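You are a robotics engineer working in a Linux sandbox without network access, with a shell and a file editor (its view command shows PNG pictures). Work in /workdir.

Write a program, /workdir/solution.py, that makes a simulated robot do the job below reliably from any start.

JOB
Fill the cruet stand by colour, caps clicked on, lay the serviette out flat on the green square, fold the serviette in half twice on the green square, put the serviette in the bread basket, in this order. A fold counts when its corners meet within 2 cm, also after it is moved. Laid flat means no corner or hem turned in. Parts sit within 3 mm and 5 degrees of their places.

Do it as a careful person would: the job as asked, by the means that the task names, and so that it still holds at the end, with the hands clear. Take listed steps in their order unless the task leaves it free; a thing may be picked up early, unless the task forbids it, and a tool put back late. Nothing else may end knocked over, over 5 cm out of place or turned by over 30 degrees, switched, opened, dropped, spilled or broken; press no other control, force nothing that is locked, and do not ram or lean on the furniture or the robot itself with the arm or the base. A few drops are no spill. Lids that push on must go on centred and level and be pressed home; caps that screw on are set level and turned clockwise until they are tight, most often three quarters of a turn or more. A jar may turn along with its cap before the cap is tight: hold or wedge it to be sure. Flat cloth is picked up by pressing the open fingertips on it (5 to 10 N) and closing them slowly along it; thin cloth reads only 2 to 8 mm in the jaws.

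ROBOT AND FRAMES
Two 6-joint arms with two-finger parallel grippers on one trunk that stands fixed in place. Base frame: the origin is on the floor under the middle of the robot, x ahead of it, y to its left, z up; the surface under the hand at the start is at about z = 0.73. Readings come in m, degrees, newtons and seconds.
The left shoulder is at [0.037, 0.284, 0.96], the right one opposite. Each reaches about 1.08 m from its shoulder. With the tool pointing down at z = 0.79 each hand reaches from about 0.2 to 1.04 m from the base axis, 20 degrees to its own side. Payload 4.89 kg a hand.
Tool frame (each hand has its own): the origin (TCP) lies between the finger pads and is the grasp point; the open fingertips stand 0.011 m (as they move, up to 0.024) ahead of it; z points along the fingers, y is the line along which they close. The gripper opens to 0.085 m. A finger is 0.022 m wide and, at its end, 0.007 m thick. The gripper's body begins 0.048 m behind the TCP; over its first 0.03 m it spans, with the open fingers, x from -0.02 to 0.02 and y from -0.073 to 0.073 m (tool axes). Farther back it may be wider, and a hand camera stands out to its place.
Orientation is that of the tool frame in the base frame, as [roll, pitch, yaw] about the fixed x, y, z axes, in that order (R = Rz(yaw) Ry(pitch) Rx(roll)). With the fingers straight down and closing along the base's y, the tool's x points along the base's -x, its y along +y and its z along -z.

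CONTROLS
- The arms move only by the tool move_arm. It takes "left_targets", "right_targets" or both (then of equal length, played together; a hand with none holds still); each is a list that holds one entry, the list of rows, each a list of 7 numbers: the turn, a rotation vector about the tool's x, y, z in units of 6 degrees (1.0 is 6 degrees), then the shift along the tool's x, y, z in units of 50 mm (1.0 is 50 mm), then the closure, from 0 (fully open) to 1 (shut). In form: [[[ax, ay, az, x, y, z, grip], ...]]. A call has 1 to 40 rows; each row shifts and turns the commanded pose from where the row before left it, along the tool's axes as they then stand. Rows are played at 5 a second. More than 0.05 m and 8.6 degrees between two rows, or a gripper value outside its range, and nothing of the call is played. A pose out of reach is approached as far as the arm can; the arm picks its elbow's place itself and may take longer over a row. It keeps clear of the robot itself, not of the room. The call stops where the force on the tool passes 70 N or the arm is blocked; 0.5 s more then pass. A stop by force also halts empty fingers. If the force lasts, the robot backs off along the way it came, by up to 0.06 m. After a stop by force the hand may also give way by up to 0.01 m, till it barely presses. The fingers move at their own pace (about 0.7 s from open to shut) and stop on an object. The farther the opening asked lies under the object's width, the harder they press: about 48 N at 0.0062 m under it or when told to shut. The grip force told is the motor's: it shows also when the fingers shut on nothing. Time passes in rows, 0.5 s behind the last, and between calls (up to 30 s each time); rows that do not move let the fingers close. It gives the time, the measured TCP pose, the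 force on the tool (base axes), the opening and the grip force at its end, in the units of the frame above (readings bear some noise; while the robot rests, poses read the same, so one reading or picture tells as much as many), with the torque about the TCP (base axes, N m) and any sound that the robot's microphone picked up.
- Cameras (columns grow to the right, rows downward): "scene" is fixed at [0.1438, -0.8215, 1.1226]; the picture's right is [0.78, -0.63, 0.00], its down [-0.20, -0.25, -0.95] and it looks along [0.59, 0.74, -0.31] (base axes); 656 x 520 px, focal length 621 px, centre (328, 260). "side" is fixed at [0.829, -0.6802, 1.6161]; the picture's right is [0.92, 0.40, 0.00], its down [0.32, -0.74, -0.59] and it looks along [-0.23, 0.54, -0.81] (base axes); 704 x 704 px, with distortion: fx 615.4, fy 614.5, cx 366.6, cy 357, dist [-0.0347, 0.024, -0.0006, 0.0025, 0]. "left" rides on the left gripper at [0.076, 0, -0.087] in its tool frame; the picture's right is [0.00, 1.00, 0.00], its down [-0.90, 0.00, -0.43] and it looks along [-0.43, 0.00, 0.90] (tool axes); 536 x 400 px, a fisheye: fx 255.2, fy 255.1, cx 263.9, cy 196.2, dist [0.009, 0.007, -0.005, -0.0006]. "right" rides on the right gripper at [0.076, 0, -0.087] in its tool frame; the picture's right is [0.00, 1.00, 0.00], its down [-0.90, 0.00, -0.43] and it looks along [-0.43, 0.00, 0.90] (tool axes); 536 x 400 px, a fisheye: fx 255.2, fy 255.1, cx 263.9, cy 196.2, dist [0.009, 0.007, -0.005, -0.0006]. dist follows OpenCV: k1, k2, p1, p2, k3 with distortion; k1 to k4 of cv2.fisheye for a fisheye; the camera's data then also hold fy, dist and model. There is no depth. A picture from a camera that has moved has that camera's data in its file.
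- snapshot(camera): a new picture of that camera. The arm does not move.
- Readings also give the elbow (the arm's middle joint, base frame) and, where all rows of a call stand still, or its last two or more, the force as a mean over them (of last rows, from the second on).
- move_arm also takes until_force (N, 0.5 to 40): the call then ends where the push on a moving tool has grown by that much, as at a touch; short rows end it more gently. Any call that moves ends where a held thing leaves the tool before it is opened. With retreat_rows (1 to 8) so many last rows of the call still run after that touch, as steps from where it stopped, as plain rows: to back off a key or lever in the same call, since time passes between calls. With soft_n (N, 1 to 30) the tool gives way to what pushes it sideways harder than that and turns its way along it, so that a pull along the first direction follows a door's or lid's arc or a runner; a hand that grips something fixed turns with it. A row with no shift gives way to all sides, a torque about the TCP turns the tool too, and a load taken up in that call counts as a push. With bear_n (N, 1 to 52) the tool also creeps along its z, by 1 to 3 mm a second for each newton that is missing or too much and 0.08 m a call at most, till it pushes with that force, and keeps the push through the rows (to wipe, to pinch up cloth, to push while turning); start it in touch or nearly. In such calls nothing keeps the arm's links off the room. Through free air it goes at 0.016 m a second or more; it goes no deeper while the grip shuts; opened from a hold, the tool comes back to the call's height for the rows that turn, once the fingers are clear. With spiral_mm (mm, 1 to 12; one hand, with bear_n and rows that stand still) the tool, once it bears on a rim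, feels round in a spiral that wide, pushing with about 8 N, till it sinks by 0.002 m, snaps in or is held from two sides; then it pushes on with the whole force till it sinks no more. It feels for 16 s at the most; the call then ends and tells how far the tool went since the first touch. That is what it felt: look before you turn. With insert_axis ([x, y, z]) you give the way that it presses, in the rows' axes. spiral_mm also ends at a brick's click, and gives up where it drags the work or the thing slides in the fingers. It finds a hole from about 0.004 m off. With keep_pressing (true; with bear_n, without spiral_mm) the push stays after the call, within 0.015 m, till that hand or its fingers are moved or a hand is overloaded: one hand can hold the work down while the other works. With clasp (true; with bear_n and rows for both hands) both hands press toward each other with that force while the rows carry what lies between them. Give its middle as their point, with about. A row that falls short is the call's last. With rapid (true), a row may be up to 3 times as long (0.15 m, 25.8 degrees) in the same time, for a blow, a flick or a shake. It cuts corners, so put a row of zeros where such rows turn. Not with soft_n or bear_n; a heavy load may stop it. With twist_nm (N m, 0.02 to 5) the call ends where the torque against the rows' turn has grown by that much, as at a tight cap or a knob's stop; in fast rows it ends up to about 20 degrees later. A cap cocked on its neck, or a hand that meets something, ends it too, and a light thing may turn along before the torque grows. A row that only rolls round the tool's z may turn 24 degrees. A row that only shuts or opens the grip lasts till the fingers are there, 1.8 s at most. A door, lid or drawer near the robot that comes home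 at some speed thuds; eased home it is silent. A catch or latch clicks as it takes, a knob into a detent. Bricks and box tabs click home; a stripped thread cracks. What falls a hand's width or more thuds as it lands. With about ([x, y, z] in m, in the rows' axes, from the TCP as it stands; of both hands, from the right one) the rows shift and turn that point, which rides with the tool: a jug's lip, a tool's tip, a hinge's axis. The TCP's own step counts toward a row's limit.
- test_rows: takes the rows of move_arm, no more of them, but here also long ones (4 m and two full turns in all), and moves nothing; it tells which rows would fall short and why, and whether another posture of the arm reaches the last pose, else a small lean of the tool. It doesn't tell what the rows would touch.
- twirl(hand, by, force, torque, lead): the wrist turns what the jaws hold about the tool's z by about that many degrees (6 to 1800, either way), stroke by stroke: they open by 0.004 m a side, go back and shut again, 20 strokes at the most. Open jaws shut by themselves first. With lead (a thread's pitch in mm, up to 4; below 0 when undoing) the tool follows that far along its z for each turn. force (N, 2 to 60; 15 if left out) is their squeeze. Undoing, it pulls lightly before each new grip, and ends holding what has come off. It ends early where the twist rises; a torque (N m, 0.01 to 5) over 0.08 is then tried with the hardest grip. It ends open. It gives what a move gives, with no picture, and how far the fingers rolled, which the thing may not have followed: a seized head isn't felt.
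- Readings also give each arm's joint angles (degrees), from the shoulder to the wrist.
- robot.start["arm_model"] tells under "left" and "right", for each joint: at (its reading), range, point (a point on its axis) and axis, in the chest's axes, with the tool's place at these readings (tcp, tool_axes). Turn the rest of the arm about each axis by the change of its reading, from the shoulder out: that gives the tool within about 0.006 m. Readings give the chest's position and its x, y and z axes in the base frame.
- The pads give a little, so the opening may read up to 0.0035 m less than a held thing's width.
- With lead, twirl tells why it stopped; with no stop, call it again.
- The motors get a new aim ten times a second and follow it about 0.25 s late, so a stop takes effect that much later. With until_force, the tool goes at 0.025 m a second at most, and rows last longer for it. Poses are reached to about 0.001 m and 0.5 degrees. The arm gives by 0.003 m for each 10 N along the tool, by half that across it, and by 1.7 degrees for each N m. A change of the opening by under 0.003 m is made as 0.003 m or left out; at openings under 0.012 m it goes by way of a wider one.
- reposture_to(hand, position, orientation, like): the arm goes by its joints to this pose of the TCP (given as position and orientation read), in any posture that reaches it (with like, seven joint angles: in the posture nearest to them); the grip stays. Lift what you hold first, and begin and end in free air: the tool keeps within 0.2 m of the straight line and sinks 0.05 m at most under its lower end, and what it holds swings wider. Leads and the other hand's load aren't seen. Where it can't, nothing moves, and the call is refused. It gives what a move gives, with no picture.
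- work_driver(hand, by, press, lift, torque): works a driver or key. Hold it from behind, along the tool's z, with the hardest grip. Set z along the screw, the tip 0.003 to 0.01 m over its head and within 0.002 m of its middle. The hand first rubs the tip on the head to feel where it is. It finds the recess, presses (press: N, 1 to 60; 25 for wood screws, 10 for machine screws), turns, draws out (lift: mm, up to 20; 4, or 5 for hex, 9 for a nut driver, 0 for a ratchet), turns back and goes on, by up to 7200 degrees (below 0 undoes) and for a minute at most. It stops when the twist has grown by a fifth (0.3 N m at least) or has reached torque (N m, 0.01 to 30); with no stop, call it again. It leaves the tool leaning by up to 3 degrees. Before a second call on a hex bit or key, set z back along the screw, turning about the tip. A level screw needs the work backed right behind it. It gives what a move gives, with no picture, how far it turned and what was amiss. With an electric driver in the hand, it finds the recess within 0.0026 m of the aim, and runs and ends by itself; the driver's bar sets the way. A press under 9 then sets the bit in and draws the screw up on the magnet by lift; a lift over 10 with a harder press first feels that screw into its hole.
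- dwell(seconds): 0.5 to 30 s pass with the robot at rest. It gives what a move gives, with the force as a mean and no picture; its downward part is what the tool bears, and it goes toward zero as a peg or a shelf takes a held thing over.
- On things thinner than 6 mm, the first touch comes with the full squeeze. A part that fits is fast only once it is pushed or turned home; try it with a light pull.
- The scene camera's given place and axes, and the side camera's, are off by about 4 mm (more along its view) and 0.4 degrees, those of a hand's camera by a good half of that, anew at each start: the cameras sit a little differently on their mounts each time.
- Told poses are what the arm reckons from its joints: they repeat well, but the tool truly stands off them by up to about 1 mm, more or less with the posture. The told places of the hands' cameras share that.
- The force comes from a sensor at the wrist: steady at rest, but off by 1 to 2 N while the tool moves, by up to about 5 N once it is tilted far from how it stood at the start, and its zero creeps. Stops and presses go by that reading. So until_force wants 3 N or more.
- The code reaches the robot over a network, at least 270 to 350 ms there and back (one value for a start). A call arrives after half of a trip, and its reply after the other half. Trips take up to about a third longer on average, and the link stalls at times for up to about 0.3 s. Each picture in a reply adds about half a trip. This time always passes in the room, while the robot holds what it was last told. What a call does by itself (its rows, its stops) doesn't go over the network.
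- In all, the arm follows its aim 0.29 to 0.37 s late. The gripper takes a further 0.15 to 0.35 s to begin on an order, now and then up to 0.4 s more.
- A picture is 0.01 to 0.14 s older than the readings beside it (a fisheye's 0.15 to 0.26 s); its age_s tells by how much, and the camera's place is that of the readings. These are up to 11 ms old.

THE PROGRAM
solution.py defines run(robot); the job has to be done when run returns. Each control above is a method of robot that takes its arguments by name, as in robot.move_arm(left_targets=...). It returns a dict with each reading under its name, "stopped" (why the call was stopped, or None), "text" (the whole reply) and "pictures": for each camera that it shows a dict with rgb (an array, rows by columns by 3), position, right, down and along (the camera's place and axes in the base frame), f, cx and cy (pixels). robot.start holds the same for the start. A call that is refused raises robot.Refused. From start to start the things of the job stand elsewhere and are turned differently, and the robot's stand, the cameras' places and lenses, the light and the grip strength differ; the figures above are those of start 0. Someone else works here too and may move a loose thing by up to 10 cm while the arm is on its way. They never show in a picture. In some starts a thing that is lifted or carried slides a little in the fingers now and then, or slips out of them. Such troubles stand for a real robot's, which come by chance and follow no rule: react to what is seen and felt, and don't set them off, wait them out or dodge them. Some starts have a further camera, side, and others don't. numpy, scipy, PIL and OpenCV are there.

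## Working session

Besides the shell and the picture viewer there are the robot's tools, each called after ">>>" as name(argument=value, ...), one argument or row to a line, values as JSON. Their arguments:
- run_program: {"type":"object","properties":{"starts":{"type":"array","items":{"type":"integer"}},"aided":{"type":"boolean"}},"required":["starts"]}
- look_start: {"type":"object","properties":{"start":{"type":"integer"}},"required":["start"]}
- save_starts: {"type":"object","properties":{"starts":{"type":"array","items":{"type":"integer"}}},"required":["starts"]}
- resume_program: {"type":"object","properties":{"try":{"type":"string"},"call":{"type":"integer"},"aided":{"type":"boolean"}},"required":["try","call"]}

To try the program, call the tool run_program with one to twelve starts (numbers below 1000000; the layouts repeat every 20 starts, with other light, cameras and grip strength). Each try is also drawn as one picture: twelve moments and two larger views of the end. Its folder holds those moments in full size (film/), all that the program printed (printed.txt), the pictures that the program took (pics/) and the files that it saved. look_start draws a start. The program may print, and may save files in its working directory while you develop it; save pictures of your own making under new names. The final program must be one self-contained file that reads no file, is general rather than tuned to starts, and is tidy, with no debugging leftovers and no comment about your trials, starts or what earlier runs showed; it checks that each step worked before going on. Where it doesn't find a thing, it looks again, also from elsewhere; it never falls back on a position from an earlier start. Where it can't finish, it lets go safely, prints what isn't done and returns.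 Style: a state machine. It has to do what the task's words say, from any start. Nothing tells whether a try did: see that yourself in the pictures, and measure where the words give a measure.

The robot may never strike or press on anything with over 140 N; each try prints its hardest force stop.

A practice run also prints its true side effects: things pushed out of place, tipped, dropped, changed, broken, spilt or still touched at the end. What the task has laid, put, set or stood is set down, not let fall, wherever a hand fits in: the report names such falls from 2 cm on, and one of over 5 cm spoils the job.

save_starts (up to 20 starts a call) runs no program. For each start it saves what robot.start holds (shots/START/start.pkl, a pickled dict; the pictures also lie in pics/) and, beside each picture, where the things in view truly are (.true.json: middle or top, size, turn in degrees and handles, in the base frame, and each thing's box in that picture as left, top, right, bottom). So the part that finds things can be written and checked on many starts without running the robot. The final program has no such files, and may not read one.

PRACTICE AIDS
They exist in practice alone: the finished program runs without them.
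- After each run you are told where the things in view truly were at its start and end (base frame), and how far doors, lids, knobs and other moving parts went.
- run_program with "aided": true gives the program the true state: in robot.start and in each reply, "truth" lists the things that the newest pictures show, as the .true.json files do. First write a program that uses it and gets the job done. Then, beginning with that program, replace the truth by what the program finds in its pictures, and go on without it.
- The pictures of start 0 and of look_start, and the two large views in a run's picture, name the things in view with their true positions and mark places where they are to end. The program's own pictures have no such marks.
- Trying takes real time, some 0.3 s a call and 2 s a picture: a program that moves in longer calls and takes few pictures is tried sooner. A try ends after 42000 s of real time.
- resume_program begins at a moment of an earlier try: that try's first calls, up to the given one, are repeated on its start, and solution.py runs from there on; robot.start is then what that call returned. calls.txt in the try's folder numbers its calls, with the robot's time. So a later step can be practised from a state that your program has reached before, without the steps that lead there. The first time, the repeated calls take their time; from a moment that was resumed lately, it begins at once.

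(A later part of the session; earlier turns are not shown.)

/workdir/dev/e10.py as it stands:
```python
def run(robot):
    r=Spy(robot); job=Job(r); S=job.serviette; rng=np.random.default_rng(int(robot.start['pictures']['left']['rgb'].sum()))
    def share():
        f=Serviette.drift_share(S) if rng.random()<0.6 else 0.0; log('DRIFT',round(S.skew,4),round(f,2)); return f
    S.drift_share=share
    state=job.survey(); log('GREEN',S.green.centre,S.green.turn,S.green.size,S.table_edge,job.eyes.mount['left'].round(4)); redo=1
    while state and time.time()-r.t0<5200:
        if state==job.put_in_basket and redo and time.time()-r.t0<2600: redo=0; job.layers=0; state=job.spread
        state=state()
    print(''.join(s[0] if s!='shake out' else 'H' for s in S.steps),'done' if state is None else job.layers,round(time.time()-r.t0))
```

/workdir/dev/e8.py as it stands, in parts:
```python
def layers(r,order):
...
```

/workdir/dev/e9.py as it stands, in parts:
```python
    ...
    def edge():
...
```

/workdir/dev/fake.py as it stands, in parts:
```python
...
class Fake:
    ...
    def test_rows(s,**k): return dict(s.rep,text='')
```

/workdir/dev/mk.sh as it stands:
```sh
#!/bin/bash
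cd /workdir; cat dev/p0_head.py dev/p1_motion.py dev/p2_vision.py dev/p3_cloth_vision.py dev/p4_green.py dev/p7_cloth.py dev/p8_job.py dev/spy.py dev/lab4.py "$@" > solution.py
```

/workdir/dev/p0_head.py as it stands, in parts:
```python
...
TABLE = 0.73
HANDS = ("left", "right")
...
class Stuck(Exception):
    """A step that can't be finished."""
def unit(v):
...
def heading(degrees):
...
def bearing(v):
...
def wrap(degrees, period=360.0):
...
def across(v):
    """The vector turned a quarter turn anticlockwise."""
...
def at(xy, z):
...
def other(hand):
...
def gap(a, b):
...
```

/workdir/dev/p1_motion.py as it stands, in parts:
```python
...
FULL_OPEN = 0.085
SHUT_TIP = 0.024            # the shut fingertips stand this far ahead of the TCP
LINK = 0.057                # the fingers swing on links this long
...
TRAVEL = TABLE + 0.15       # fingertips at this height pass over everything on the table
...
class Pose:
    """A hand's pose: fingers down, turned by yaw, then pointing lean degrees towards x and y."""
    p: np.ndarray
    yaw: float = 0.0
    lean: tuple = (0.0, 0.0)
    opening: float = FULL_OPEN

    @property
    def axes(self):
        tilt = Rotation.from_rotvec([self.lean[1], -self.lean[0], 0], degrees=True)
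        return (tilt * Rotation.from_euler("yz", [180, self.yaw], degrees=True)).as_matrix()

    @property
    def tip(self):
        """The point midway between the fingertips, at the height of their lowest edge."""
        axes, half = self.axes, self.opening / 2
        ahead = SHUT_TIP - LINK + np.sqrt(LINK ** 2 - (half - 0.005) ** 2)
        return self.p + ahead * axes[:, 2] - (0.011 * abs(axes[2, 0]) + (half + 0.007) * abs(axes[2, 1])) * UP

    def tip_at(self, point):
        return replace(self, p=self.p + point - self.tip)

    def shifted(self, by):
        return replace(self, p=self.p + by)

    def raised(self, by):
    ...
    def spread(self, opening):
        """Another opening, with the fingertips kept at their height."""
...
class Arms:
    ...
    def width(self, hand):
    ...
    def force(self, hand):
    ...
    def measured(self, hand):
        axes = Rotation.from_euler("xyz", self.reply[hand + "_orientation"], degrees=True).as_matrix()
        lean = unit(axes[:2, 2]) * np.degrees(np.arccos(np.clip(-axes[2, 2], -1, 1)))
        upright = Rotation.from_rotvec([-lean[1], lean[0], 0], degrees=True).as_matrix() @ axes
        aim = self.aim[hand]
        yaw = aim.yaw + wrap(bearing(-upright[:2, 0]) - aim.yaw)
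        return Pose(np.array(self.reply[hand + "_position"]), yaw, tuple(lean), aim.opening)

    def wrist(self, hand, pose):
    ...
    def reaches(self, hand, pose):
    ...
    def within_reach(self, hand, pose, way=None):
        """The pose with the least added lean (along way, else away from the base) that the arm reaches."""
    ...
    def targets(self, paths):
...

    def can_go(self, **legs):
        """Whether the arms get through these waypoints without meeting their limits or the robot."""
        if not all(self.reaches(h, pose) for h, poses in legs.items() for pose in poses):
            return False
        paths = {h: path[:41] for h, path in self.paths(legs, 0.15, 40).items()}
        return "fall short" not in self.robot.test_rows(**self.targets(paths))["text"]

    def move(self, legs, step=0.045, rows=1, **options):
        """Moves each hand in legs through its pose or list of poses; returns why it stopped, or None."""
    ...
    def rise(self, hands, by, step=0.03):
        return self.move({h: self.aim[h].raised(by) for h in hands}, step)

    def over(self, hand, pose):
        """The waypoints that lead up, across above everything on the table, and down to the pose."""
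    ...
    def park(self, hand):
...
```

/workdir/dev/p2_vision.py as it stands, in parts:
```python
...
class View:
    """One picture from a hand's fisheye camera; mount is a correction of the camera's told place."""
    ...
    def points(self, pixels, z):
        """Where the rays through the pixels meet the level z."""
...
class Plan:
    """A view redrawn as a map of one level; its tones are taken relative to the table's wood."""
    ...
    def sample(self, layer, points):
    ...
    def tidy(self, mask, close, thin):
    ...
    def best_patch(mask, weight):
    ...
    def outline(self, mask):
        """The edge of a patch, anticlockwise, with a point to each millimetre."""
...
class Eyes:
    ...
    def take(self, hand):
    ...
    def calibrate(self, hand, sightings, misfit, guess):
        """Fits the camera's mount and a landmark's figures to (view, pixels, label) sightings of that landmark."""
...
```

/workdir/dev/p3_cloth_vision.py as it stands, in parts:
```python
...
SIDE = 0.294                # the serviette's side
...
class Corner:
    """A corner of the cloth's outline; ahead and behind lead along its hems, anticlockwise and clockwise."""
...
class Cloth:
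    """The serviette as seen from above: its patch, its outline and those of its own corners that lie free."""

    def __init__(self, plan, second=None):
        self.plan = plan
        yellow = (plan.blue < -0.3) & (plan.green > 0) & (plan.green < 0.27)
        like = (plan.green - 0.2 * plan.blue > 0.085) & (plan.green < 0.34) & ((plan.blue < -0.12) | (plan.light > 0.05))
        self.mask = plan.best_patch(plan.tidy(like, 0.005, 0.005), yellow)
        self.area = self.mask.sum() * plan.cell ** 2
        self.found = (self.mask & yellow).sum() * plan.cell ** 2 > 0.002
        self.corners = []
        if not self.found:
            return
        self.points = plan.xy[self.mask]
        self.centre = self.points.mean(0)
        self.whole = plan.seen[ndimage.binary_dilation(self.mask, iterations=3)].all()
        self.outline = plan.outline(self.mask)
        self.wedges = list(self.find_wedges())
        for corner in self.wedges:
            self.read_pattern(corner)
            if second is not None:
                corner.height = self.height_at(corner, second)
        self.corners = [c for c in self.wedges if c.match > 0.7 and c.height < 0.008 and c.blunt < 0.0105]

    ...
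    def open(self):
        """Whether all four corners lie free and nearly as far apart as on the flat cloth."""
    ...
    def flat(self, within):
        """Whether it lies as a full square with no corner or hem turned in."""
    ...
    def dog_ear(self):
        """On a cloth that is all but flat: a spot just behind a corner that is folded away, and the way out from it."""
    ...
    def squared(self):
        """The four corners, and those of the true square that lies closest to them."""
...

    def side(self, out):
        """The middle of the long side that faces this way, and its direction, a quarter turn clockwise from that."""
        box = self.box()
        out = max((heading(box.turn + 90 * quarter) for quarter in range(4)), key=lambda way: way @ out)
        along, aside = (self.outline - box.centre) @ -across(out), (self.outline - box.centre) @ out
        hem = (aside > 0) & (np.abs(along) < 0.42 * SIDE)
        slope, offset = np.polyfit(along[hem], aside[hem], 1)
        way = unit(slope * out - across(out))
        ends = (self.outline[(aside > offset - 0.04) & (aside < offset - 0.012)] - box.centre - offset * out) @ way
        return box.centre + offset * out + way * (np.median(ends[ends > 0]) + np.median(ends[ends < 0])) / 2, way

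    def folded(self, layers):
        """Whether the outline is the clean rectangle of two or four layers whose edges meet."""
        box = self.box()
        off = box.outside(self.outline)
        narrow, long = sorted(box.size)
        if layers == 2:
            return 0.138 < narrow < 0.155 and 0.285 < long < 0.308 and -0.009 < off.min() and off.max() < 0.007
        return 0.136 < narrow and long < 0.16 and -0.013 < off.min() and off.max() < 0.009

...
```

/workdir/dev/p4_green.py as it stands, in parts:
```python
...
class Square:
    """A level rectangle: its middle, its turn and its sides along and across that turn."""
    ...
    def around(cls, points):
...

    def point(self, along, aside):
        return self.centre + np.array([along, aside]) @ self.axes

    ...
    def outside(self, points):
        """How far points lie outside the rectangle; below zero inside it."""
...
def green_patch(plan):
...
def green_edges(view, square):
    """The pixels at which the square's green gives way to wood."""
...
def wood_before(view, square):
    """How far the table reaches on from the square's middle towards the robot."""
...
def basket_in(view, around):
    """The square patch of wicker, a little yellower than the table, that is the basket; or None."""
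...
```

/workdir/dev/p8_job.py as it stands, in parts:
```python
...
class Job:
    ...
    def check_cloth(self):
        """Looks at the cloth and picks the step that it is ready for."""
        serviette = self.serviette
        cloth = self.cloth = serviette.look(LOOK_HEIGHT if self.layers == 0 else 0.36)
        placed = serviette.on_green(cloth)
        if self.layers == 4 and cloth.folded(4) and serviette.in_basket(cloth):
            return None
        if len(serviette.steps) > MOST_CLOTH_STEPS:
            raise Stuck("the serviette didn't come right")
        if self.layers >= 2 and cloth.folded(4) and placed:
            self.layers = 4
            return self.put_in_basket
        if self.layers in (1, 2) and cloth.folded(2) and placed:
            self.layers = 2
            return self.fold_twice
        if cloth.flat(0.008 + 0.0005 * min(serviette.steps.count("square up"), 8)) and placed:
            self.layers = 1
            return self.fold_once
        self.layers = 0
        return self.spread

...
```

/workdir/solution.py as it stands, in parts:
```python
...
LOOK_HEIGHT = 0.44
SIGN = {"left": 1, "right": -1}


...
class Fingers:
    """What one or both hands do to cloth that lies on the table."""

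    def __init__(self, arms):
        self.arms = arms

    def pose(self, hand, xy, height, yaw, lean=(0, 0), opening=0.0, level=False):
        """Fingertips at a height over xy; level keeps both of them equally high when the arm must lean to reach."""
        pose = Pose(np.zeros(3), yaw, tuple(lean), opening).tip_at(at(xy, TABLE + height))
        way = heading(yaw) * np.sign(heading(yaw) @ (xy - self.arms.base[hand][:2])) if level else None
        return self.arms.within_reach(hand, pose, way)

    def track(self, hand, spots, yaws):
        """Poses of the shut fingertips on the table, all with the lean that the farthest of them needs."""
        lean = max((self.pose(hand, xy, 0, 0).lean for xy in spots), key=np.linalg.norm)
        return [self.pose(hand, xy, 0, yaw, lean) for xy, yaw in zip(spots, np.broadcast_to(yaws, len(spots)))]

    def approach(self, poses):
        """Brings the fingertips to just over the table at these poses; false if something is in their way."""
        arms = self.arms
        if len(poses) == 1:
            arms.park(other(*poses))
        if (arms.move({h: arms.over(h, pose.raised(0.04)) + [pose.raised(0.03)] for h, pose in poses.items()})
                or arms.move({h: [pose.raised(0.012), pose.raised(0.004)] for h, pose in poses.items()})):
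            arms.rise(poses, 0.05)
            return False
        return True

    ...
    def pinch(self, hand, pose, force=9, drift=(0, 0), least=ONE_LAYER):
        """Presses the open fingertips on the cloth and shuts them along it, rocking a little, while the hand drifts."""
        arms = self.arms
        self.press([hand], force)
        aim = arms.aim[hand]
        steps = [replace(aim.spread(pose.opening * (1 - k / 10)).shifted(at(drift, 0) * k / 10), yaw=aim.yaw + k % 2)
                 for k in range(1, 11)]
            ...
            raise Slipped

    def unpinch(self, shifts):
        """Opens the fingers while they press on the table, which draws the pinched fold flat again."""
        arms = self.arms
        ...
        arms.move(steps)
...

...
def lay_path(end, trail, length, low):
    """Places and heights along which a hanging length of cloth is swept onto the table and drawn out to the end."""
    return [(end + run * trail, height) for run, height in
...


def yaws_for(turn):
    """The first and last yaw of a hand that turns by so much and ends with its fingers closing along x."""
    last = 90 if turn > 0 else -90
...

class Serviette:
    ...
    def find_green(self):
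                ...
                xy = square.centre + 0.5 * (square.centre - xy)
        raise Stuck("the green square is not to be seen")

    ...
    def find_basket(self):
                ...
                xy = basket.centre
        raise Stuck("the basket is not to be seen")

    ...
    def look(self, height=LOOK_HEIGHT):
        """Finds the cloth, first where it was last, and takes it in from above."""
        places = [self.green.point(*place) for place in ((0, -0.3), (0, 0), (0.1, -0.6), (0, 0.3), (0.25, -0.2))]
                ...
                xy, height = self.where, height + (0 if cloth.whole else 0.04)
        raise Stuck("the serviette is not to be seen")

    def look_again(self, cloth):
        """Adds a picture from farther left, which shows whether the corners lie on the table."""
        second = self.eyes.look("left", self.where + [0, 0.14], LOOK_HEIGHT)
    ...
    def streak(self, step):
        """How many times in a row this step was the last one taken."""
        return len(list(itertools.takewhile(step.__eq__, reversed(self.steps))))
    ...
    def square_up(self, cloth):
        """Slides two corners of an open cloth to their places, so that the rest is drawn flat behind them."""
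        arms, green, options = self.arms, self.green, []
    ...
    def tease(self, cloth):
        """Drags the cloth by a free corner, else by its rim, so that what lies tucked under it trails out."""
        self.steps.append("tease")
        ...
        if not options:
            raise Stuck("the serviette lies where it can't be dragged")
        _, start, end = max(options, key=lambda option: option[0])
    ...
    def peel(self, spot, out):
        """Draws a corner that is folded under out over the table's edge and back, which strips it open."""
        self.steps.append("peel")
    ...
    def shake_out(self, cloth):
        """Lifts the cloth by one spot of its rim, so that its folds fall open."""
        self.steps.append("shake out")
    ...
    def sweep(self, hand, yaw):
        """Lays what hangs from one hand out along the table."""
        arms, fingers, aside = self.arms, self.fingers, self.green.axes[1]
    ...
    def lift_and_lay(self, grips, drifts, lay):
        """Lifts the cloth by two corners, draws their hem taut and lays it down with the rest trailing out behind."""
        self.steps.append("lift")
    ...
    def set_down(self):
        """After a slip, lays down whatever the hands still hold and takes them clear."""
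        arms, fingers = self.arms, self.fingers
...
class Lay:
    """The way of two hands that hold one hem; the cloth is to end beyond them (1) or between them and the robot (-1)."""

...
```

```bash
cd /workdir; for s in 197 24 25 26 27 28 29 39 40 41 42 83; do grep -h 'out of reach' runs/017_start$s/log.txt | sed -e 's/ F\[[^]]*\]//g' | cut -c1-330 | awk -v s=$s '{print s": "$0}' | head -5; done; grep -c 'DO lift' runs/017_start*/log.txt
```

```text
25: #36 t1066 c85.1 mv   R[0.8051, 0.137, 0.8781] w0.0544 right hand out of reach, approached as far as the arm can: row 3 (row 3: joint 3 at its end (1 is at the shoulder); short by 0.025 m and 0.0 degrees)
25: #37 t1078 c88.0 mv   L[0.7501, 0.2576, 1.0597] w0.0853 left hand out of reach, approached as far as the arm can: row 9 (row 9: the arm would meet the other arm; short by 0.018 m and 4.0 degrees)
25: #39 t1090 c90.6 mv   R[0.8036, 0.1355, 0.8958] w0.0405 right hand out of reach, approached as far as the arm can: row 1 (row 1: joint 3 at its end (1 is at the shoulder); short by 0.009 m and 0.0 degrees)
25: #40 t1100 c92.8 mv   L[0.7505, 0.2565, 1.0572] w0.068 left hand out of reach, approached as far as the arm can: row 2 (row 2: the arm would meet the other arm; short by 0.038 m and 2.0 degrees)
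25: #55 t1379 c127.2 mv   R[0.8028, 0.1581, 0.7566] w0.0037 right hand out of reach, approached as far as the arm can: row 9 (row 9: joint 3 at its end (1 is at the shoulder); short by 0.003 m and 1.0 degrees)
27: #38 t1016 c82.2 mv   R[0.805, 0.138, 0.8774] w0.0536 right hand out of reach, approached as far as the arm can: row 3 (row 3: joint 3 at its end (1 is at the shoulder); short by 0.025 m and 0.0 degrees)
27: #41 t1040 c88.1 mv   R[0.8041, 0.1364, 0.8948] w0.0396 right hand out of reach, approached as far as the arm can: row 1 (row 1: joint 3 at its end (1 is at the shoulder); short by 0.01 m and 0.0 degrees)
27: #164 t4564 c401.2 mv   R[0.8081, 0.1193, 0.8642] w0.054 right hand out of reach, approached as far as the arm can: row 3 (row 3: joint 3 at its end (1 is at the shoulder); short by 0.038 m and 0.0 degrees)
27: #165 t4574 c404.0 mv   L[0.7576, 0.2705, 1.0464] w0.0851 left hand out of reach, approached as far as the arm can: row 9 (row 9: the arm would meet the other arm; short by 0.037 m and 7.0 degrees)
27: #167 t4584 c406.4 mv   R[0.8065, 0.1177, 0.8831] w0.0396 right hand out of reach, approached as far as the arm can: row 1 (row 1: joint 3 at its end (1 is at the shoulder); short by 0.02 m and 0.0 degrees)
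29: #46 t1241 c105.4 mv   L[0.7203, 0.0936, 1.0216] w0.0021 R[0.5248, 0.0913, 1.0279] w0.0021 left hand out of reach, approached as far as the arm can: row 10 (row 10: the arm would meet the other arm; short by 0.025 m and 6.0 degrees)
29: #216 t4956 c491.0 mv   L[0.7413, 0.2688, 1.0198] w0.0023 R[0.5458, 0.2312, 1.0125] w0.0021 right hand out of reach, approached as far as the arm can: row 9 (row 9: the arm would meet the other arm; short by 0.016 m and 5.0 degrees)
39: #66 t1552 c146.9 mv   L[0.602, 0.4059, 0.7592] w0.0022 R[0.411, 0.3466, 0.7707] w0.0022 left hand out of reach, approached as far as the arm can: row 1 (row 1: the arm would meet the other arm; short by 0.012 m and 0.0 degrees)
39: #71 t1689 c156.1 mv   L[0.6017, 0.4064, 0.7545] w0.054 R[0.4113, 0.3466, 0.7614] w0.0544 left hand out of reach, approached as far as the arm can: row 1 (row 1: the arm would meet the other arm; short by 0.008 m and 0.0 degrees)
39: #72 t1700 c157.9 mv   L[0.6017, 0.4064, 0.7577] w0.04 left hand out of reach, approached as far as the arm can: row 1 (row 1: the arm would meet the other arm; short by 0.03 m and 0.0 degrees)
39: #74 t1716 c160.9 mv   R[0.411, 0.3462, 0.8102] w0.0403 right hand out of reach, approached as far as the arm can: row 1 (row 1: the arm would meet the other arm; short by 0.021 m and 0.0 degrees)
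39: #75 t1723 c162.2 mv   L[0.6015, 0.4066, 0.8034] w0.04 left hand out of reach, approached as far as the arm can: row 2 (row 2: the arm would meet the other arm; short by 0.027 m and 0.0 degrees)
40: #37 t776 c81.5 mv   L[0.7147, 0.0961, 1.0123] w0.0015 R[0.57, 0.114, 1.0138] w0.0024 left hand out of reach, approached as far as the arm can: row 9 (row 9: the arm would meet the other arm; short by 0.021 m and 8.0 degrees) right hand out of reach, approached as far as the arm can: row 9 (row 9: the arm would meet the other arm
40: #38 t810 c83.4 mv   R[0.5699, 0.1138, 1.0149] w0.0405 right hand out of reach, approached as far as the arm can: row 1 (row 1: the arm would meet the other arm; short by 0.027 m and 0.0 degrees)
41: #56 t1132 c120.6 mv   R[0.8062, 0.0997, 0.8865] w0.0543 right hand out of reach, approached as far as the arm can: row 3 (row 3: joint 3 at its end (1 is at the shoulder); short by 0.013 m and 0.0 degrees)
runs/017_start197/log.txt:2
runs/017_start24/log.txt:3
runs/017_start25/log.txt:6
runs/017_start26/log.txt:12
runs/017_start27/log.txt:7
runs/017_start28/log.txt:5
runs/017_start29/log.txt:5
runs/017_start39/log.txt:7
runs/017_start40/log.txt:2
runs/017_start41/log.txt:5
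runs/017_start42/log.txt:4
runs/017_start83/log.txt:3
```

```bash
cd /workdir; grep -h GREEN runs/01[467]_start*/log.txt | cut -c1-150 | head -40; cat dev/e2.py; cat dev/fake.py; cat shots/0/pics/000_right.true.json | head -c 3000
```

```text
GREEN [0.69976412 0.25068018] -0.1701311923337982 [0.37901782 0.37901782] [-0.0006  0.0011  0.0003  0.0009 -0.0002 -0.0003]
GREEN [0.69941773 0.30012004] 0.0700793325839455 [0.37824119 0.37824119] [ 0.0023  0.002   0.0005  0.0006 -0.0017  0.0005]
GREEN [0.6487569  0.24873026] -0.03953782193050859 [0.37795719 0.37795719] [-0.0067 -0.0021 -0.0006 -0.001   0.0004 -0.0012]
GREEN [0.59835389 0.30046588] -0.17662206489330085 [0.37960557 0.37960557] [-0.001   0.0007  0.0013  0.0015 -0.0008  0.0003]
GREEN [0.60019487 0.20064826] 0.031107581392582243 [0.37920346 0.37920346] [-0.0011 -0.0018 -0.0011  0.0001  0.0023 -0.0002]
GREEN [0.59983227 0.24991332] -0.18259463152722566 [0.37884189 0.37884189] [-0.0001 -0.0021 -0.0011 -0.0008  0.0003  0.0005]
GREEN [0.59924682 0.34929264] -0.1579084290834486 [0.37975274 0.37975274] [-0.0021 -0.0004  0.0028 -0.0016  0.0017 -0.0021]
GREEN [0.59910766 0.24900238] -0.1998382915845767 [0.38003141 0.38003141] [-0.0001 -0.      0.001  -0.0014  0.      0.0021]
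GREEN [0.70018347 0.34987187] -0.09997376105818524 [0.37992418 0.37992418] [-0.0004 -0.0002  0.0002 -0.0022 -0.0008  0.0043]
GREEN [0.6986804  0.30031549] -0.20161358701234078 [0.37682274 0.37682274] [-0.0007 -0.0002  0.      0.0012  0.0002 -0.001 ]
GREEN [0.69961928 0.14970991] -0.14883752026282496 [0.37910177 0.37910177] [-0.      0.0021  0.0026  0.0017 -0.0001 -0.0029]
GREEN [0.60002696 0.30019684] -0.09134728313984357 [0.37779222 0.37779222] [-0.0001  0.0014 -0.0012 -0.0001  0.0011 -0.0018]
GREEN [0.59899909 0.24971227] -0.0261826870557222 [0.37919835 0.37919835] [-0.0027  0.0005 -0.0002  0.0022 -0.0008  0.0008]
GREEN [0.59918603 0.24932153] -0.011970741463975953 [0.37891668 0.37891668] [-0.0018  0.0007  0.0006  0.003  -0.0016  0.0003]
GREEN [0.59958533 0.24930099] -0.15271898461616165 [0.38008652 0.38008652] [ 0.0007  0.0005 -0.0002  0.001   0.0005  0.0018]
GREEN [0.59978004 0.24985695] -0.1809082830902208 [0.37868413 0.37868413] [-0.     -0.0015 -0.0006 -0.0012  0.0003  0.0006]
GREEN [0.5997733  0.24920096] -0.23691418457265664 [0.3784875 0.3784875] [ 0.0005  0.     -0.0005 -0.0008  0.001  -0.0003]
GREEN [0.5988913  0.30021404] -0.22009335608389224 [0.37806284 0.37806284] [-0.0003  0.0003 -0.0004  0.0027  0.0009 -0.0008]
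GREEN [0.59934297 0.25020923] -0.406728693070895 [0.37867989 0.37867989] [ 0.0005 -0.0011 -0.0002  0.0006 -0.0028 -0.0023]
GREEN [0.60000991 0.29939929] -0.18084571609142108 [0.37864837 0.37864837] [-0.0011  0.0009  0.0021  0.0001  0.0014  0.    ]
GREEN [0.59948884 0.25031044] -0.4001953383573395 [0.37950805 0.37950805] [-0.0002 -0.0038 -0.0013 -0.0003 -0.0006  0.0007]
GREEN [0.60092634 0.29982664] -0.10282818536543382 [0.37903419 0.37903419] [ 0.0046  0.0032  0.0019  0.004  -0.0017 -0.0022]
GREEN [0.60076135 0.25077098] -0.07928219728965807 [0.37912167 0.37912167] [ 0.0007 -0.0014 -0.0008  0.0018  0.0006  0.0009]
GREEN [0.5990507  0.24997297] -0.24216802952618696 [0.37880333 0.37880333] [-0.0022  0.0032  0.001   0.0012 -0.      0.0001]
GREEN [0.59966563 0.24982925] -0.19602872877530353 [0.37933364 0.37933364] -0.22666681893279894 [-0.0022 -0.0006 -0.0002  0.0009  0.      0.0012]
GREEN [0.59949495 0.29990636] 0.1909287773081976 [0.37835623 0.37835623] -0.22417811400544085 [-0.0019 -0.0011  0.001   0.0013  0.0016 -0.0029]
GREEN [0.69972424 0.2491986 ] 0.18376225464976328 [0.3780757 0.3780757] -0.22403785152754752 [ 0.0005  0.0016  0.0005  0.0013 -0.0019 -0.0013]
GREEN [0.59961281 0.25026458] -0.13470276127587028 [0.37939552 0.37939552] -0.22569775977318887 [-0.004   0.0003  0.0002  0.0008  0.0012  0.002 ]
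GREEN [0.70061629 0.25025078] 0.009792454432084147 [0.37949739 0.37949739] -0.2277486973398566 [-0.0002 -0.0015 -0.0005 -0.0015 -0.0005  0.0003]
GREEN [0.59982864 0.30119005] 0.041252258853086574 [0.37889073 0.37889073] -0.22444536460873732 [ 0.0025 -0.0018  0.0011  0.0023  0.0004 -0.0004]
GREEN [0.64999947 0.20078352] 0.2594250914745227 [0.37764421 0.37764421] -0.22382210485908435 [-0.0006 -0.0014  0.0011  0.0004  0.0013 -0.002 ]
GREEN [0.59940898 0.24827828] -0.05936604719761696 [0.37719785 0.37719785] -0.22359892417043528 [ 0.0005  0.0027  0.0006  0.0024  0.0003 -0.003 ]
GREEN [0.70057866 0.34961674] 0.07961299311609836 [0.37849467 0.37849467] -0.22524733369903238 [ 0.0019  0.0009 -0.0007  0.0005 -0.0015 -0.0006]
GREEN [0.69868371 0.30041381] -0.16741552921585348 [0.37852036 0.37852036] -0.22426018147250287 [-0.0015  0.0008 -0.0005 -0.0005 -0.0018 -0.0004]
GREEN [0.69970933 0.15017611] -0.08641795200405482 [0.38058626 0.38058626] -0.22429312937349977 [-0.0004  0.0014  0.0005 -0.0005  0.0013  0.0002]
GREEN [0.59938712 0.30044969] -0.19253718225333966 [0.37928932 0.37928932] -0.2246446592029446 [-0.0003  0.0002  0.0006  0.0006  0.0005 -0.0013]
HOLE={'oil':-0.093,'vinegar':-0.027,'salt':0.036,'pepper':0.096}
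def cruets(b,names):
    T=dict(b.truth); st=T['cruet stand']; a=np.radians(st['yaw']); u=np.array([np.cos(a),np.sin(a)]); sc=np.array(st['centre'][:2])
    yaw=(st['yaw']+180)%360-180
    b.go(right=([sc[0]-0.03,sc[1]+0.05,0.98],leaned(0,[-15,0]))); b.snap('right')
    b.go(right=([sc[0]-0.05,sc[1],0.90],down(yaw))); b.snap('right')
    b.go(right=[([sc[0]-0.05,sc[1],0.90],down(0)),(None,down(-yaw))]); b.snap('right')
    b.go(right=(None,down(0)))
    for n in names:
        tall=n in('oil','vinegar'); c=T[n+' cruet']['centre']; w=0.04 if tall else 0.034; z=0.796 if tall else 0.780
        h=sc+u*HOLE[n]
        b.go(right=([c[0],c[1],0.875],down(yaw),clo(w+0.016))); b.snap('right')
        b.go(right=([c[0],c[1],z],),step=0.025)
        b.go(right=(None,None,1.0))
        b.go(right=[([c[0],c[1],z+0.11],),([*h,z+0.11],),([*h,z+0.05],)]); b.snap('right')
        b.go(right=([*h,z+0.028],),step=0.02)
        r=b.go(right=([*h,z-0.004],),step=0.004,until_force=5)
        if b.pose('right')[0][2]>z+0.015:
            r=b.go(right=(None,),nmin=3,bear_n=10,spiral_mm=4); print(r['text'])
        b.go(right=(None,None,clo(w+0.014)))
        b.go(right=([*h,0.89],)); b.snap('right'); print(b.truth[n+' cruet'],b.truth['cruet stand'],h)
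    for n in names:
        tall=n in('oil','vinegar'); c=b.truth[n+' cap']['centre']; w=0.026 if tall else 0.032; z=0.7585
        t=b.truth[n+' cruet']; h=t['centre'][:2]; top=t['foot_top_z'][1]
        b.go(right=[([c[0],c[1],0.89],down(yaw),clo(w+0.016)),([c[0],c[1],0.82],)]); b.snap('right')
        b.go(right=([c[0],c[1],z],),step=0.025)
        b.go(right=(None,None,1.0))
        zz=top+z-0.73
        b.go(right=[([c[0],c[1],0.90],),([*h,0.90],),([*h,zz+0.02],)]); b.snap('right')
        b.go(right=([*h,zz+0.004],),step=0.02)
        r=b.go(right=([*h,zz-0.016],),step=0.002,until_force=6)
        r=b.go(right=(None,),nmin=8,bear_n=30); print(r['text']); print(r.keys())
        b.snap('right'); print(b.truth[n+' cap'],b.truth[n+' cruet'])
        b.go(right=(None,None,clo(w+0.014)))
        b.go(right=([*h,top+0.045],)); b.go(right=(None,None,1.0))
        b.go(right=([*h,top+0.028],),step=0.003,until_force=6)
        r=b.go(right=(None,),nmin=8,bear_n=50); print(r['text'])
        b.go(right=([*h,0.90],None,clo(0.05))); b.snap('right'); print(b.truth[n+' cap'],b.truth[n+' cruet'])
    b.snap('scene')

def at_tip(pt,R,h=0.0):
    """TCP so that the shut fingertips' lowest edge is h over the point"""
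    return np.array([pt[0],pt[1],TABLE+h+0.011*abs(R[2,0])])-0.024*R[:,2]
def pinch2(b,L,Rr,RL,RR,w=0.028,z0=0.06):
    b.go(left=[(at_tip(L,RL,z0+0.04),RL,clo(w)),(at_tip(L,RL,z0),),(at_tip(L,RL,0.006),)],right=[(at_tip(Rr,RR,z0+0.04),RR,clo(w)),(at_tip(Rr,RR,z0),),(at_tip(Rr,RR,0.006),)])
    b.go(left=[(None,)]*4+[(None,None,clo(w*(1-k/5))) for k in range(1,6)],right=[(None,)]*4+[(None,None,clo(w*(1-k/5))) for k in range(1,6)],bear_n=7)
def cloth(b,variant):
    S=b.truth['serviette']; G=np.array(b.truth['green square']['top'][:2]); C=np.array(S['own_corners'])[:,:2]; cen=np.array(S['centre'][:2])
    un=lambda v:v/np.linalg.norm(v)
    L=C[3]+0.015*un(cen-C[3]); Rr=C[2]+0.008*un(cen-C[2]); e=un(L-Rr); a=np.degrees(np.arctan2(e[1],e[0]))-90
    pinch2(b,L,Rr,leaned(a-90,-15*e),leaned(a+90,15*e))
    d=np.linalg.norm(L-Rr)
    for rnd in range(2):
        pl,_=b.pose('left'); pr,_=b.pose('right')
        RL=leaned(-90,[0,-20]); RR=leaned(90,[0,20])
        x0=G[0]+0.1; y0=G[1]-0.02
        RL=leaned(-90,[20,-15]); RR=leaned(90,[20,20])
        b.go(left=[(pl+[0,0,0.10],),([x0,y0+d/2,1.12],RL)],right=[(pr+[0,0,0.10],),([x0,y0-d/2,1.12],RR)])
        b.snap('left'); b.snap('scene')
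        r=b.go(left=([x0,y0+0.17,1.12],),right=([x0,y0-0.17,1.12],),step=0.005,until_force=3)
        b.snap('scene'); print(b.truth['serviette'])
        pl,_=b.pose('left'); pr,_=b.pose('right'); d=pl[1]-pr[1]-0.004
        path=[(x0+0.06,1.06),(x0+0.03,1.0),(x0-0.10,0.86),(G[0]-0.10,0.78),(G[0]-0.14,0.762)]
        b.go(left=[([x,y0+d/2,z],) for x,z in path],right=[([x,y0-d/2,z],) for x,z in path],step=0.03)
        b.snap('scene')
        b.go(left=(None,None,clo(0.03)),right=(None,None,clo(0.03)))
        pl,_=b.pose('left'); pr,_=b.pose('right')
        b.go(left=[(pl+[0,0,0.05],),([G[0],G[1],1.0],leaned(0,[-15,0]))],right=[(pr+[0,0,0.05],),([G[0]-0.1,G[1]-0.35,0.95],)])
        b.snap('left'); print(b.truth['serviette'])
        if rnd==1 or not variant: break
        C=np.array(b.truth['serviette']['own_corners'])[:,:2]; cen=C.mean(0); F=C[np.argsort(-C[:,0])[:2]]; F=F[np.argsort(-F[:,1])]
        L=F[0]+0.027*un(cen-F[0]); Rr=F[1]+0.027*un(cen-F[1]); d=np.linalg.norm(L-Rr)-0.03
        pinch2(b,L,Rr,leaned(-90,[0,0]),leaned(90,[0,25]))
def run(robot):
    b=Bot(robot); k=robot.start['left_position']
    if abs(k[0]-0.5907)<1e-3: cruets(b,['salt','vinegar'])
    elif abs(k[0]-0.5516)<1e-3: cruets(b,['pepper','oil'])
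    else: cloth(b,abs(k[0]-0.5601)<1e-3)
"""Kinematic stand-in for catching coding errors before a real try."""
import sys; sys.path.insert(0,'/workdir/dev'); sys.path.insert(0,'/workdir')
from cam import *
from scipy.spatial.transform import Rotation as Rot
class Fake:
    class Refused(Exception): pass
    def __init__(s,k):
        s.start=start(k); s.start['truth']=list(truth(k).values()); s.rep=dict(s.start); s.k=k
        s.T={h:(np.array(s.start[h+'_position']),Rot.from_euler('xyz',s.start[h+'_orientation'],degrees=True).as_matrix()) for h in('left','right')}
    def move_arm(s,**k):
        s.rep=dict(s.rep,stopped=None,text='')
        for h in('left','right'):
            if h+'_targets' in k:
                rows=k[h+'_targets'][0]; assert 1<=len(rows)<=40; p,R=s.T[h]
                for r in rows:
                    assert np.linalg.norm(r[:3])*6<=8.6*(3 if k.get("rapid") else 1) and np.linalg.norm(r[3:6])<=(3 if k.get("rapid") else 1) and 0<=r[6]<=1,r
                    p=p+R@np.array(r[3:6])*0.05; R=R@Rot.from_rotvec(np.array(r[:3])*6,degrees=True).as_matrix()
                s.T[h]=(p,R); s.rep[h+'_position']=p.round(4).tolist(); s.rep[h+'_orientation']=Rot.from_matrix(R).as_euler('xyz',degrees=True).tolist(); s.rep[h+'_grip_width']=max(0.085*(1-r[6]),0.0016)
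        return s.rep
    def snapshot(s,camera): return dict(s.rep,pictures={camera:s.start['pictures'][camera]},text='')
    def test_rows(s,**k): return dict(s.rep,text='')
{"time_s": 0.0, "things": [{"name": "cruet stand", "centre": [0.687, -0.315, 0.742], "size": [0.256, 0.068, 0.024], "yaw": -85.0, "tilt": 0, "foot_top_z": [0.73, 0.754], "box": [227, 181, 366, 229]}, {"name": "oil cruet", "centre": [0.572, -0.446, 0.78], "size": [0.04, 0.04, 0.1], "yaw": 171.0, "tilt": 0, "foot_top_z": [0.73, 0.83], "box": [206, 132, 237, 167]}, {"name": "vinegar cruet", "centre": [0.581, -0.212, 0.78], "size": [0.04, 0.04, 0.1], "yaw": -50.0, "tilt": 0, "foot_top_z": [0.73, 0.83], "box": [346, 140, 383, 175]}, {"name": "salt cruet", "centre": [0.6, -0.296, 0.757], "size": [0.034, 0.034, 0.055], "yaw": -78.0, "tilt": 0, "foot_top_z": [0.73, 0.785], "box": [301, 151, 325, 177]}, {"name": "pepper cruet", "centre": [0.602, -0.362, 0.757], "size": [0.034, 0.034, 0.055], "yaw": -83.0, "tilt": 0, "foot_top_z": [0.73, 0.785], "box": [264, 151, 286, 177]}, {"name": "oil cap", "centre": [0.52, -0.246, 0.739], "size": [0.026, 0.026, 0.018], "yaw": -112.0, "tilt": 0, "foot_top_z": [0.73, 0.748], "box": [334, 108, 352, 126]}, {"name": "vinegar cap", "centre": [0.54, -0.332, 0.739], "size": [0.026, 0.026, 0.018], "yaw": -131.0, "tilt": 0, "foot_top_z": [0.73, 0.748], "box": [284, 118, 300, 135]}, {"name": "salt cap", "centre": [0.514, -0.39, 0.739], "size": [0.032, 0.032, 0.018], "yaw": 83.0, "tilt": 0, "foot_top_z": [0.73, 0.748], "box": [248, 100, 268, 121]}, {"name": "pepper cap", "centre": [0.551, -0.1, 0.739], "size": [0.032, 0.032, 0.018], "yaw": 47.0, "tilt": 0, "foot_top_z": [0.73, 0.748], "box": [403, 130, 422, 149]}, {"name": "serviette", "centre": [0.697, 0.045, 0.748], "corners": [[0.803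, 0.01, 0.746], [0.682, 0.138, 0.755], [0.615, 0.086, 0.734], [0.724, -0.096, 0.732]], "top_z": 0.787, "own_corners": [[0.68, 0.114, 0.731], [0.627, 0.055, 0.731], [0.745, -0.075, 0.731], [0.783, 0.071, 0.731]], "lies_open": 0.28, "box": [394, 170, 486, 256]}, {"name": "green square", "top": [0.7, 0.35, 0.73], "size": [0.38, 0.38], "yaw": -90.0}, {"name": "basket", "top": [0.853, -0.32, 0.734], "size": [0.202, 0.192], "yaw": -90.0}]}
```

```bash
cd /workdir; cp dev/p1_motion.py dev/old_p1.py; cp dev/p3_cloth_vision.py dev/old3_p3.py; python3 - <<'EOF'
import re
p='dev/p1_motion.py'; s=open(p).read()
s=s.replace('''    @property
    def tip(self):
        """The point midway between the fingertips, at the height of their lowest edge."""
        axes, half = self.axes, self.opening / 2
        ahead = SHUT_TIP - LINK + np.sqrt(LINK ** 2 - (half - 0.005) ** 2)
        return self.p + ahead * axes[:, 2] - (0.011 * abs(axes[2, 0]) + (half + 0.007) * abs(axes[2, 1])) * UP
''','''    @property
    def ahead(self):
        """How far the fingertips stand ahead of the TCP."""
        return SHUT_TIP - LINK + np.sqrt(LINK ** 2 - max(self.opening / 2 - 0.005, 0) ** 2)

    @property
    def tip(self):
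        """The point midway between the fingertips, at the height of their lowest edge."""
        axes = self.axes
        return self.p + self.ahead * axes[:, 2] - (0.011 * abs(axes[2, 0]) + (self.opening / 2 + 0.007) * abs(axes[2, 1])) * UP
''')
s=s.replace('''        if not all(self.reaches(h, pose) for h, poses in legs.items() for pose in poses):
            return False
        paths = {h: path[:41] for h, path in self.paths(legs, 0.15, 40).items()}
        return "fall short" not in self.robot.test_rows(**self.targets(paths))["text"]
''','''        for step in np.arange(0.04, 0.5, 0.02):
            paths = self.paths(legs, step, 300 * step)
            if all(len(path) <= 41 for path in paths.values()):
                break
        return "fall short" not in self.robot.test_rows(**self.targets(paths))["text"]
''')
s=s.replace("def can_go(self, **legs):","def can_go(self, legs):")
s=s.replace("return self.move({h: self.aim[h].raised(by) for h in hands}, step)","return self.move({h: self.within_reach(h, self.aim[h].raised(by)) for h in hands}, step)")
s=s.replace('''        aim = self.aim[hand]
        lifted = lambda q: q.raised(max(TRAVEL - q.tip[2], 0))
        return [lifted(aim), self.within_reach(hand, lifted(pose)), pose]
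''','''        return [self.within_reach(hand, end.raised(max(TRAVEL - end.tip[2], 0))) for end in (self.aim[hand], pose)] + [pose]
''')
open(p,'w').write(s)

p='dev/p3_cloth_vision.py'; s=open(p).read()
s=s.replace('''    def __init__(self, plan, second=None):
        self.plan = plan
''','''    def __init__(self, plan, table, second=None):
        self.plan, self.table = plan, table
''').replace("plan.best_patch(plan.tidy(like, 0.005, 0.005), yellow)","plan.best_patch(plan.tidy(like & table, 0.005, 0.005), yellow)")
a=s.index("    def side(self, out):"); b=s.index("    def folded(self, layers):")
s=s[:a]+'''    def ends(self, forward):
        """The corners of a rectangular outline as seen along a bearing: the near pair and the far pair, by hand."""
        box = self.box().facing(forward)
        local, pairs = box.local(self.outline), ({}, {})
        for (pair, end), hand in itertools.product(zip(pairs, (-1, 1)), HANDS):
            signs = np.array([end, SIGN[hand]])
            beside = np.abs(box.size / 2 - local * signs - 0.025) < 0.015
            extents = [(local * signs)[beside[:, 1 - k] & (local[:, k] * signs[k] > 0), k] for k in (0, 1)]
            pair[hand] = box.point(*signs * [np.median(e) if len(e) else box.size[k] / 2 for k, e in enumerate(extents)])
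        return pairs

'''+s[b:]
s=s.rstrip('\n')+'''

    def part_hems(self, shortest):
        """The same for a free corner and the place where one of its hems stops running straight."""
        for corner, sign in itertools.product(self.corners, (1, -1)):
            first = np.argmin(np.linalg.norm(self.outline - corner.tip, axis=1))
            run = self.outline[(first + sign * np.arange(10, 290)) % len(self.outline)] - corner.tip
            chords = [chord for k, chord in enumerate(run) if np.abs(run[:k + 1] @ across(unit(chord))).max() < 0.012
                      and unit(chord) @ (corner.ahead if sign > 0 else corner.behind) > 0.85]
            if chords and np.linalg.norm(chords[-1]) > shortest:
                way = unit(chords[-1])
                hems = (sign * across(way), -way)[::sign]
                end = Corner(corner.tip + chords[-1], *hems, 0.0, match=np.linalg.norm(chords[-1]) / SIDE)
                if self.plan.sample(self.mask, end.tip + np.outer((0.025, 0.055), end.inward)).min() > 0.5:
                    yield (corner, end)[::sign]


'''
open(p,'w').write(s)

p='dev/p4_green.py'; s=open(p).read()
s=s.replace('''    def point(self, along, aside):''','''    def facing(self, turn):
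        """The same rectangle, described from the one of its four turns that is nearest to this."""
        quarters = round((turn - self.turn) / 90)
        return Square(self.centre, self.turn + 90 * quarters, np.roll(self.size, quarters))

    def point(self, along, aside):''')
open(p,'w').write(s)
p='dev/p0_head.py'; s=open(p).read()
s=s.replace('''UP = np''','''SIGN = {"left": 1, "right": -1}
UP = np''')
open(p,'w').write(s)
EOF
cat > dev/p7_cloth.py <<'EOF'
# ---------------------------------------------------------------- handling cloth

PINCH = 0.04                # the opening from which a corner or hem is pinched up
ONE_LAYER = 0.0014          # the jaws read at least this much on a pinched-up layer
LOOK_HEIGHT = 0.44
CLOSE_HEIGHT = 0.36


class Slipped(Exception):
    """A thing isn't in the fingers as it should be."""


@dataclass(frozen=True)
class Scoop:
    """A hand that leans along way, one finger above the other, with the lower fingertip over a spot."""
    spot: np.ndarray
    way: float
    roll: float = 0.0
    lean: float = 52.0

    def pose(self, height, opening=0.0, back=0.0):
        pose = Pose(np.zeros(3), self.way + 90 + self.roll, tuple(self.lean * heading(self.way)), opening)
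        axes = pose.axes
        lower = pose.ahead * axes[:, 2] - opening / 2 * np.sign(axes[2, 1]) * axes[:, 1]
        return pose.shifted(at(self.spot - back * heading(self.way), TABLE + height) - lower)

    def entry(self, opening):
        """From beside the cloth, below the table's top, to right under it."""
        low = -0.01 - 0.4 * opening
        return [self.pose(low, opening, 0.04), self.pose(low, opening), self.pose(-0.004, opening)]


class Fingers:
    """What one or both hands do to cloth that lies on the table."""

    def __init__(self, arms):
        self.arms = arms

    def pose(self, hand, xy, height, yaw, lean=(0, 0), opening=0.0, level=False):
        """Fingertips at a height over xy; level keeps both of them equally high when the arm must lean to reach."""
        pose = Pose(np.zeros(3), yaw, tuple(lean), opening).tip_at(at(xy, TABLE + height))
        way = heading(yaw) * np.sign(heading(yaw) @ (xy - self.arms.base[hand][:2])) if level else None
        return self.arms.within_reach(hand, pose, way)

    def track(self, hand, spots, yaws, lean=(0, 0)):
        """Poses of the shut fingertips on the table, all with the lean that the farthest of them needs."""
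        lean = max((self.pose(hand, xy, 0, 0, lean).lean for xy in spots), key=lambda needed: gap(needed, lean))
        return [self.pose(hand, xy, 0, yaw, lean) for xy, yaw in zip(spots, np.broadcast_to(yaws, len(spots)))]

    def can_follow(self, tracks):
        return self.arms.can_go({h: self.arms.over(h, track[0]) + track[1:] for h, track in tracks.items()})

    def approach(self, poses):
        """Brings the fingertips to just over the table at these poses; false if something is in their way."""
        arms = self.arms
        if len(poses) == 1:
            arms.park(other(*poses))
        arms.move({h: arms.over(h, pose.raised(0.03)) for h, pose in poses.items()})
        if (any(np.linalg.norm(arms.measured(h).p - pose.raised(0.03).p) > 0.02 for h, pose in poses.items())
                or arms.move({h: [pose.raised(0.012), pose.raised(0.004)] for h, pose in poses.items()})):
            arms.rise(poses, 0.05)
            return False
        return True

    def press(self, hands, force):
        for _ in range(3):
            self.arms.move({h: self.arms.aim[h] for h in hands}, rows=4, bear_n=force)
            if all(self.arms.force(h)[2] > 0.4 * force for h in hands):
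                break

    def slide(self, tracks, step=0.012):
        """Presses the fingertips on the cloth and slides it along the table."""
        arms = self.arms
        if self.approach({h: track[0] for h, track in tracks.items()}):
            self.press(tracks, 6)
            legs = {h: [pose.raised(arms.aim[h].p[2] - track[0].p[2]) for pose in track[1:]] for h, track in tracks.items()}
            arms.move(legs, step, bear_n=6)
            arms.rise(tracks, 0.04, 0.02)

    def holds(self, hand):
        return self.arms.aim[hand].opening < 0.001 and 0.0005 < self.arms.width(hand) < 0.02

    def pinch(self, hand, pose, force=9, drift=(0, 0)):
        """Presses the open fingertips on the cloth and shuts them along it, rocking a little, while the hand drifts."""
        arms = self.arms
        self.press([hand], force)
        aim = arms.aim[hand]
        steps = [replace(aim.spread(pose.opening * (1 - k / 10)).shifted(at(drift, 0) * k / 10), yaw=aim.yaw + k % 2)
                 for k in range(1, 11)]
        arms.move({hand: steps + steps[-1:]})
        if not self.holds(hand) or arms.width(hand) < ONE_LAYER:
            raise Slipped

    def unpinch(self, shifts):
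        """Opens the fingers while they press on the table, which draws the pinched fold flat again."""
        arms = self.arms
        self.press(shifts, 4)
        steps = {h: [replace(arms.aim[h].spread(0.054 * k / 8).shifted(at(shift, 0) * k / 8), yaw=arms.aim[h].yaw + k % 2)
                     for k in (1, 2, 3, 4, 5, 6, 7, 8, 8)] for h, shift in shifts.items()}
        arms.move(steps)
        arms.rise(shifts, 0.04, 0.015)

    def carry(self, legs, step):
        """A move along waypoints with the cloth in the fingers."""
        self.arms.move(legs, step)
        if not all(self.holds(h) and np.linalg.norm(self.arms.measured(h).p - leg[-1].p) < 0.06 for h, leg in legs.items()):
            raise Slipped

    def scoop(self, scoops, opening):
        """Brings a finger up under cloth that stands out over the table's edge, and shuts the other down on it."""
        arms, entries = self.arms, {h: scoop.entry(opening) for h, scoop in scoops.items()}
        if arms.move({h: arms.over(h, entry[0]) for h, entry in entries.items()}):
            arms.rise(scoops, 0.05)
            raise Slipped
        if not arms.move({h: entry[1:] for h, entry in entries.items()}, 0.012):
            arms.move({h: scoop.pose(0.0, 0.015, -0.002) for h, scoop in scoops.items()}, 0.004)
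            arms.move({h: [scoop.pose(0.001, 0.0, -0.003)] * 2 for h, scoop in scoops.items()}, rows=2)
            if all(map(self.holds, scoops)):
                return
        self.unscoop(scoops, opening)
        raise Slipped

    def unscoop(self, scoops, opening):
        self.arms.move({h: scoop.entry(opening)[::-1] for h, scoop in scoops.items()}, 0.012)

    def release(self, scoops, height, rise):
        """Opens leaning fingers a little and draws them out from between the layers."""
        self.arms.move({h: scoop.pose(height, 0.015) for h, scoop in scoops.items()}, rows=3)
        self.arms.move({h: [scoop.pose(height + rise, 0.015, 0.03), scoop.pose(height + 0.05, 0.015, 0.04)]
                        for h, scoop in scoops.items()}, 0.012)


class Bench:
    """Knows where the green square, the table's near edge, the basket and the serviette are."""

    def __init__(self, arms, eyes):
        self.arms, self.eyes, self.fingers = arms, eyes, Fingers(arms)
        self.green = self.basket = self.where = None
        self.edge = None        # the table's near edge, along the green square's first axis

    def find_green(self):
        for xy in ((0.62, 0.25), (0.75, 0.45), (0.55, 0.0), (0.8, 0.1)):
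            for _ in range(3):
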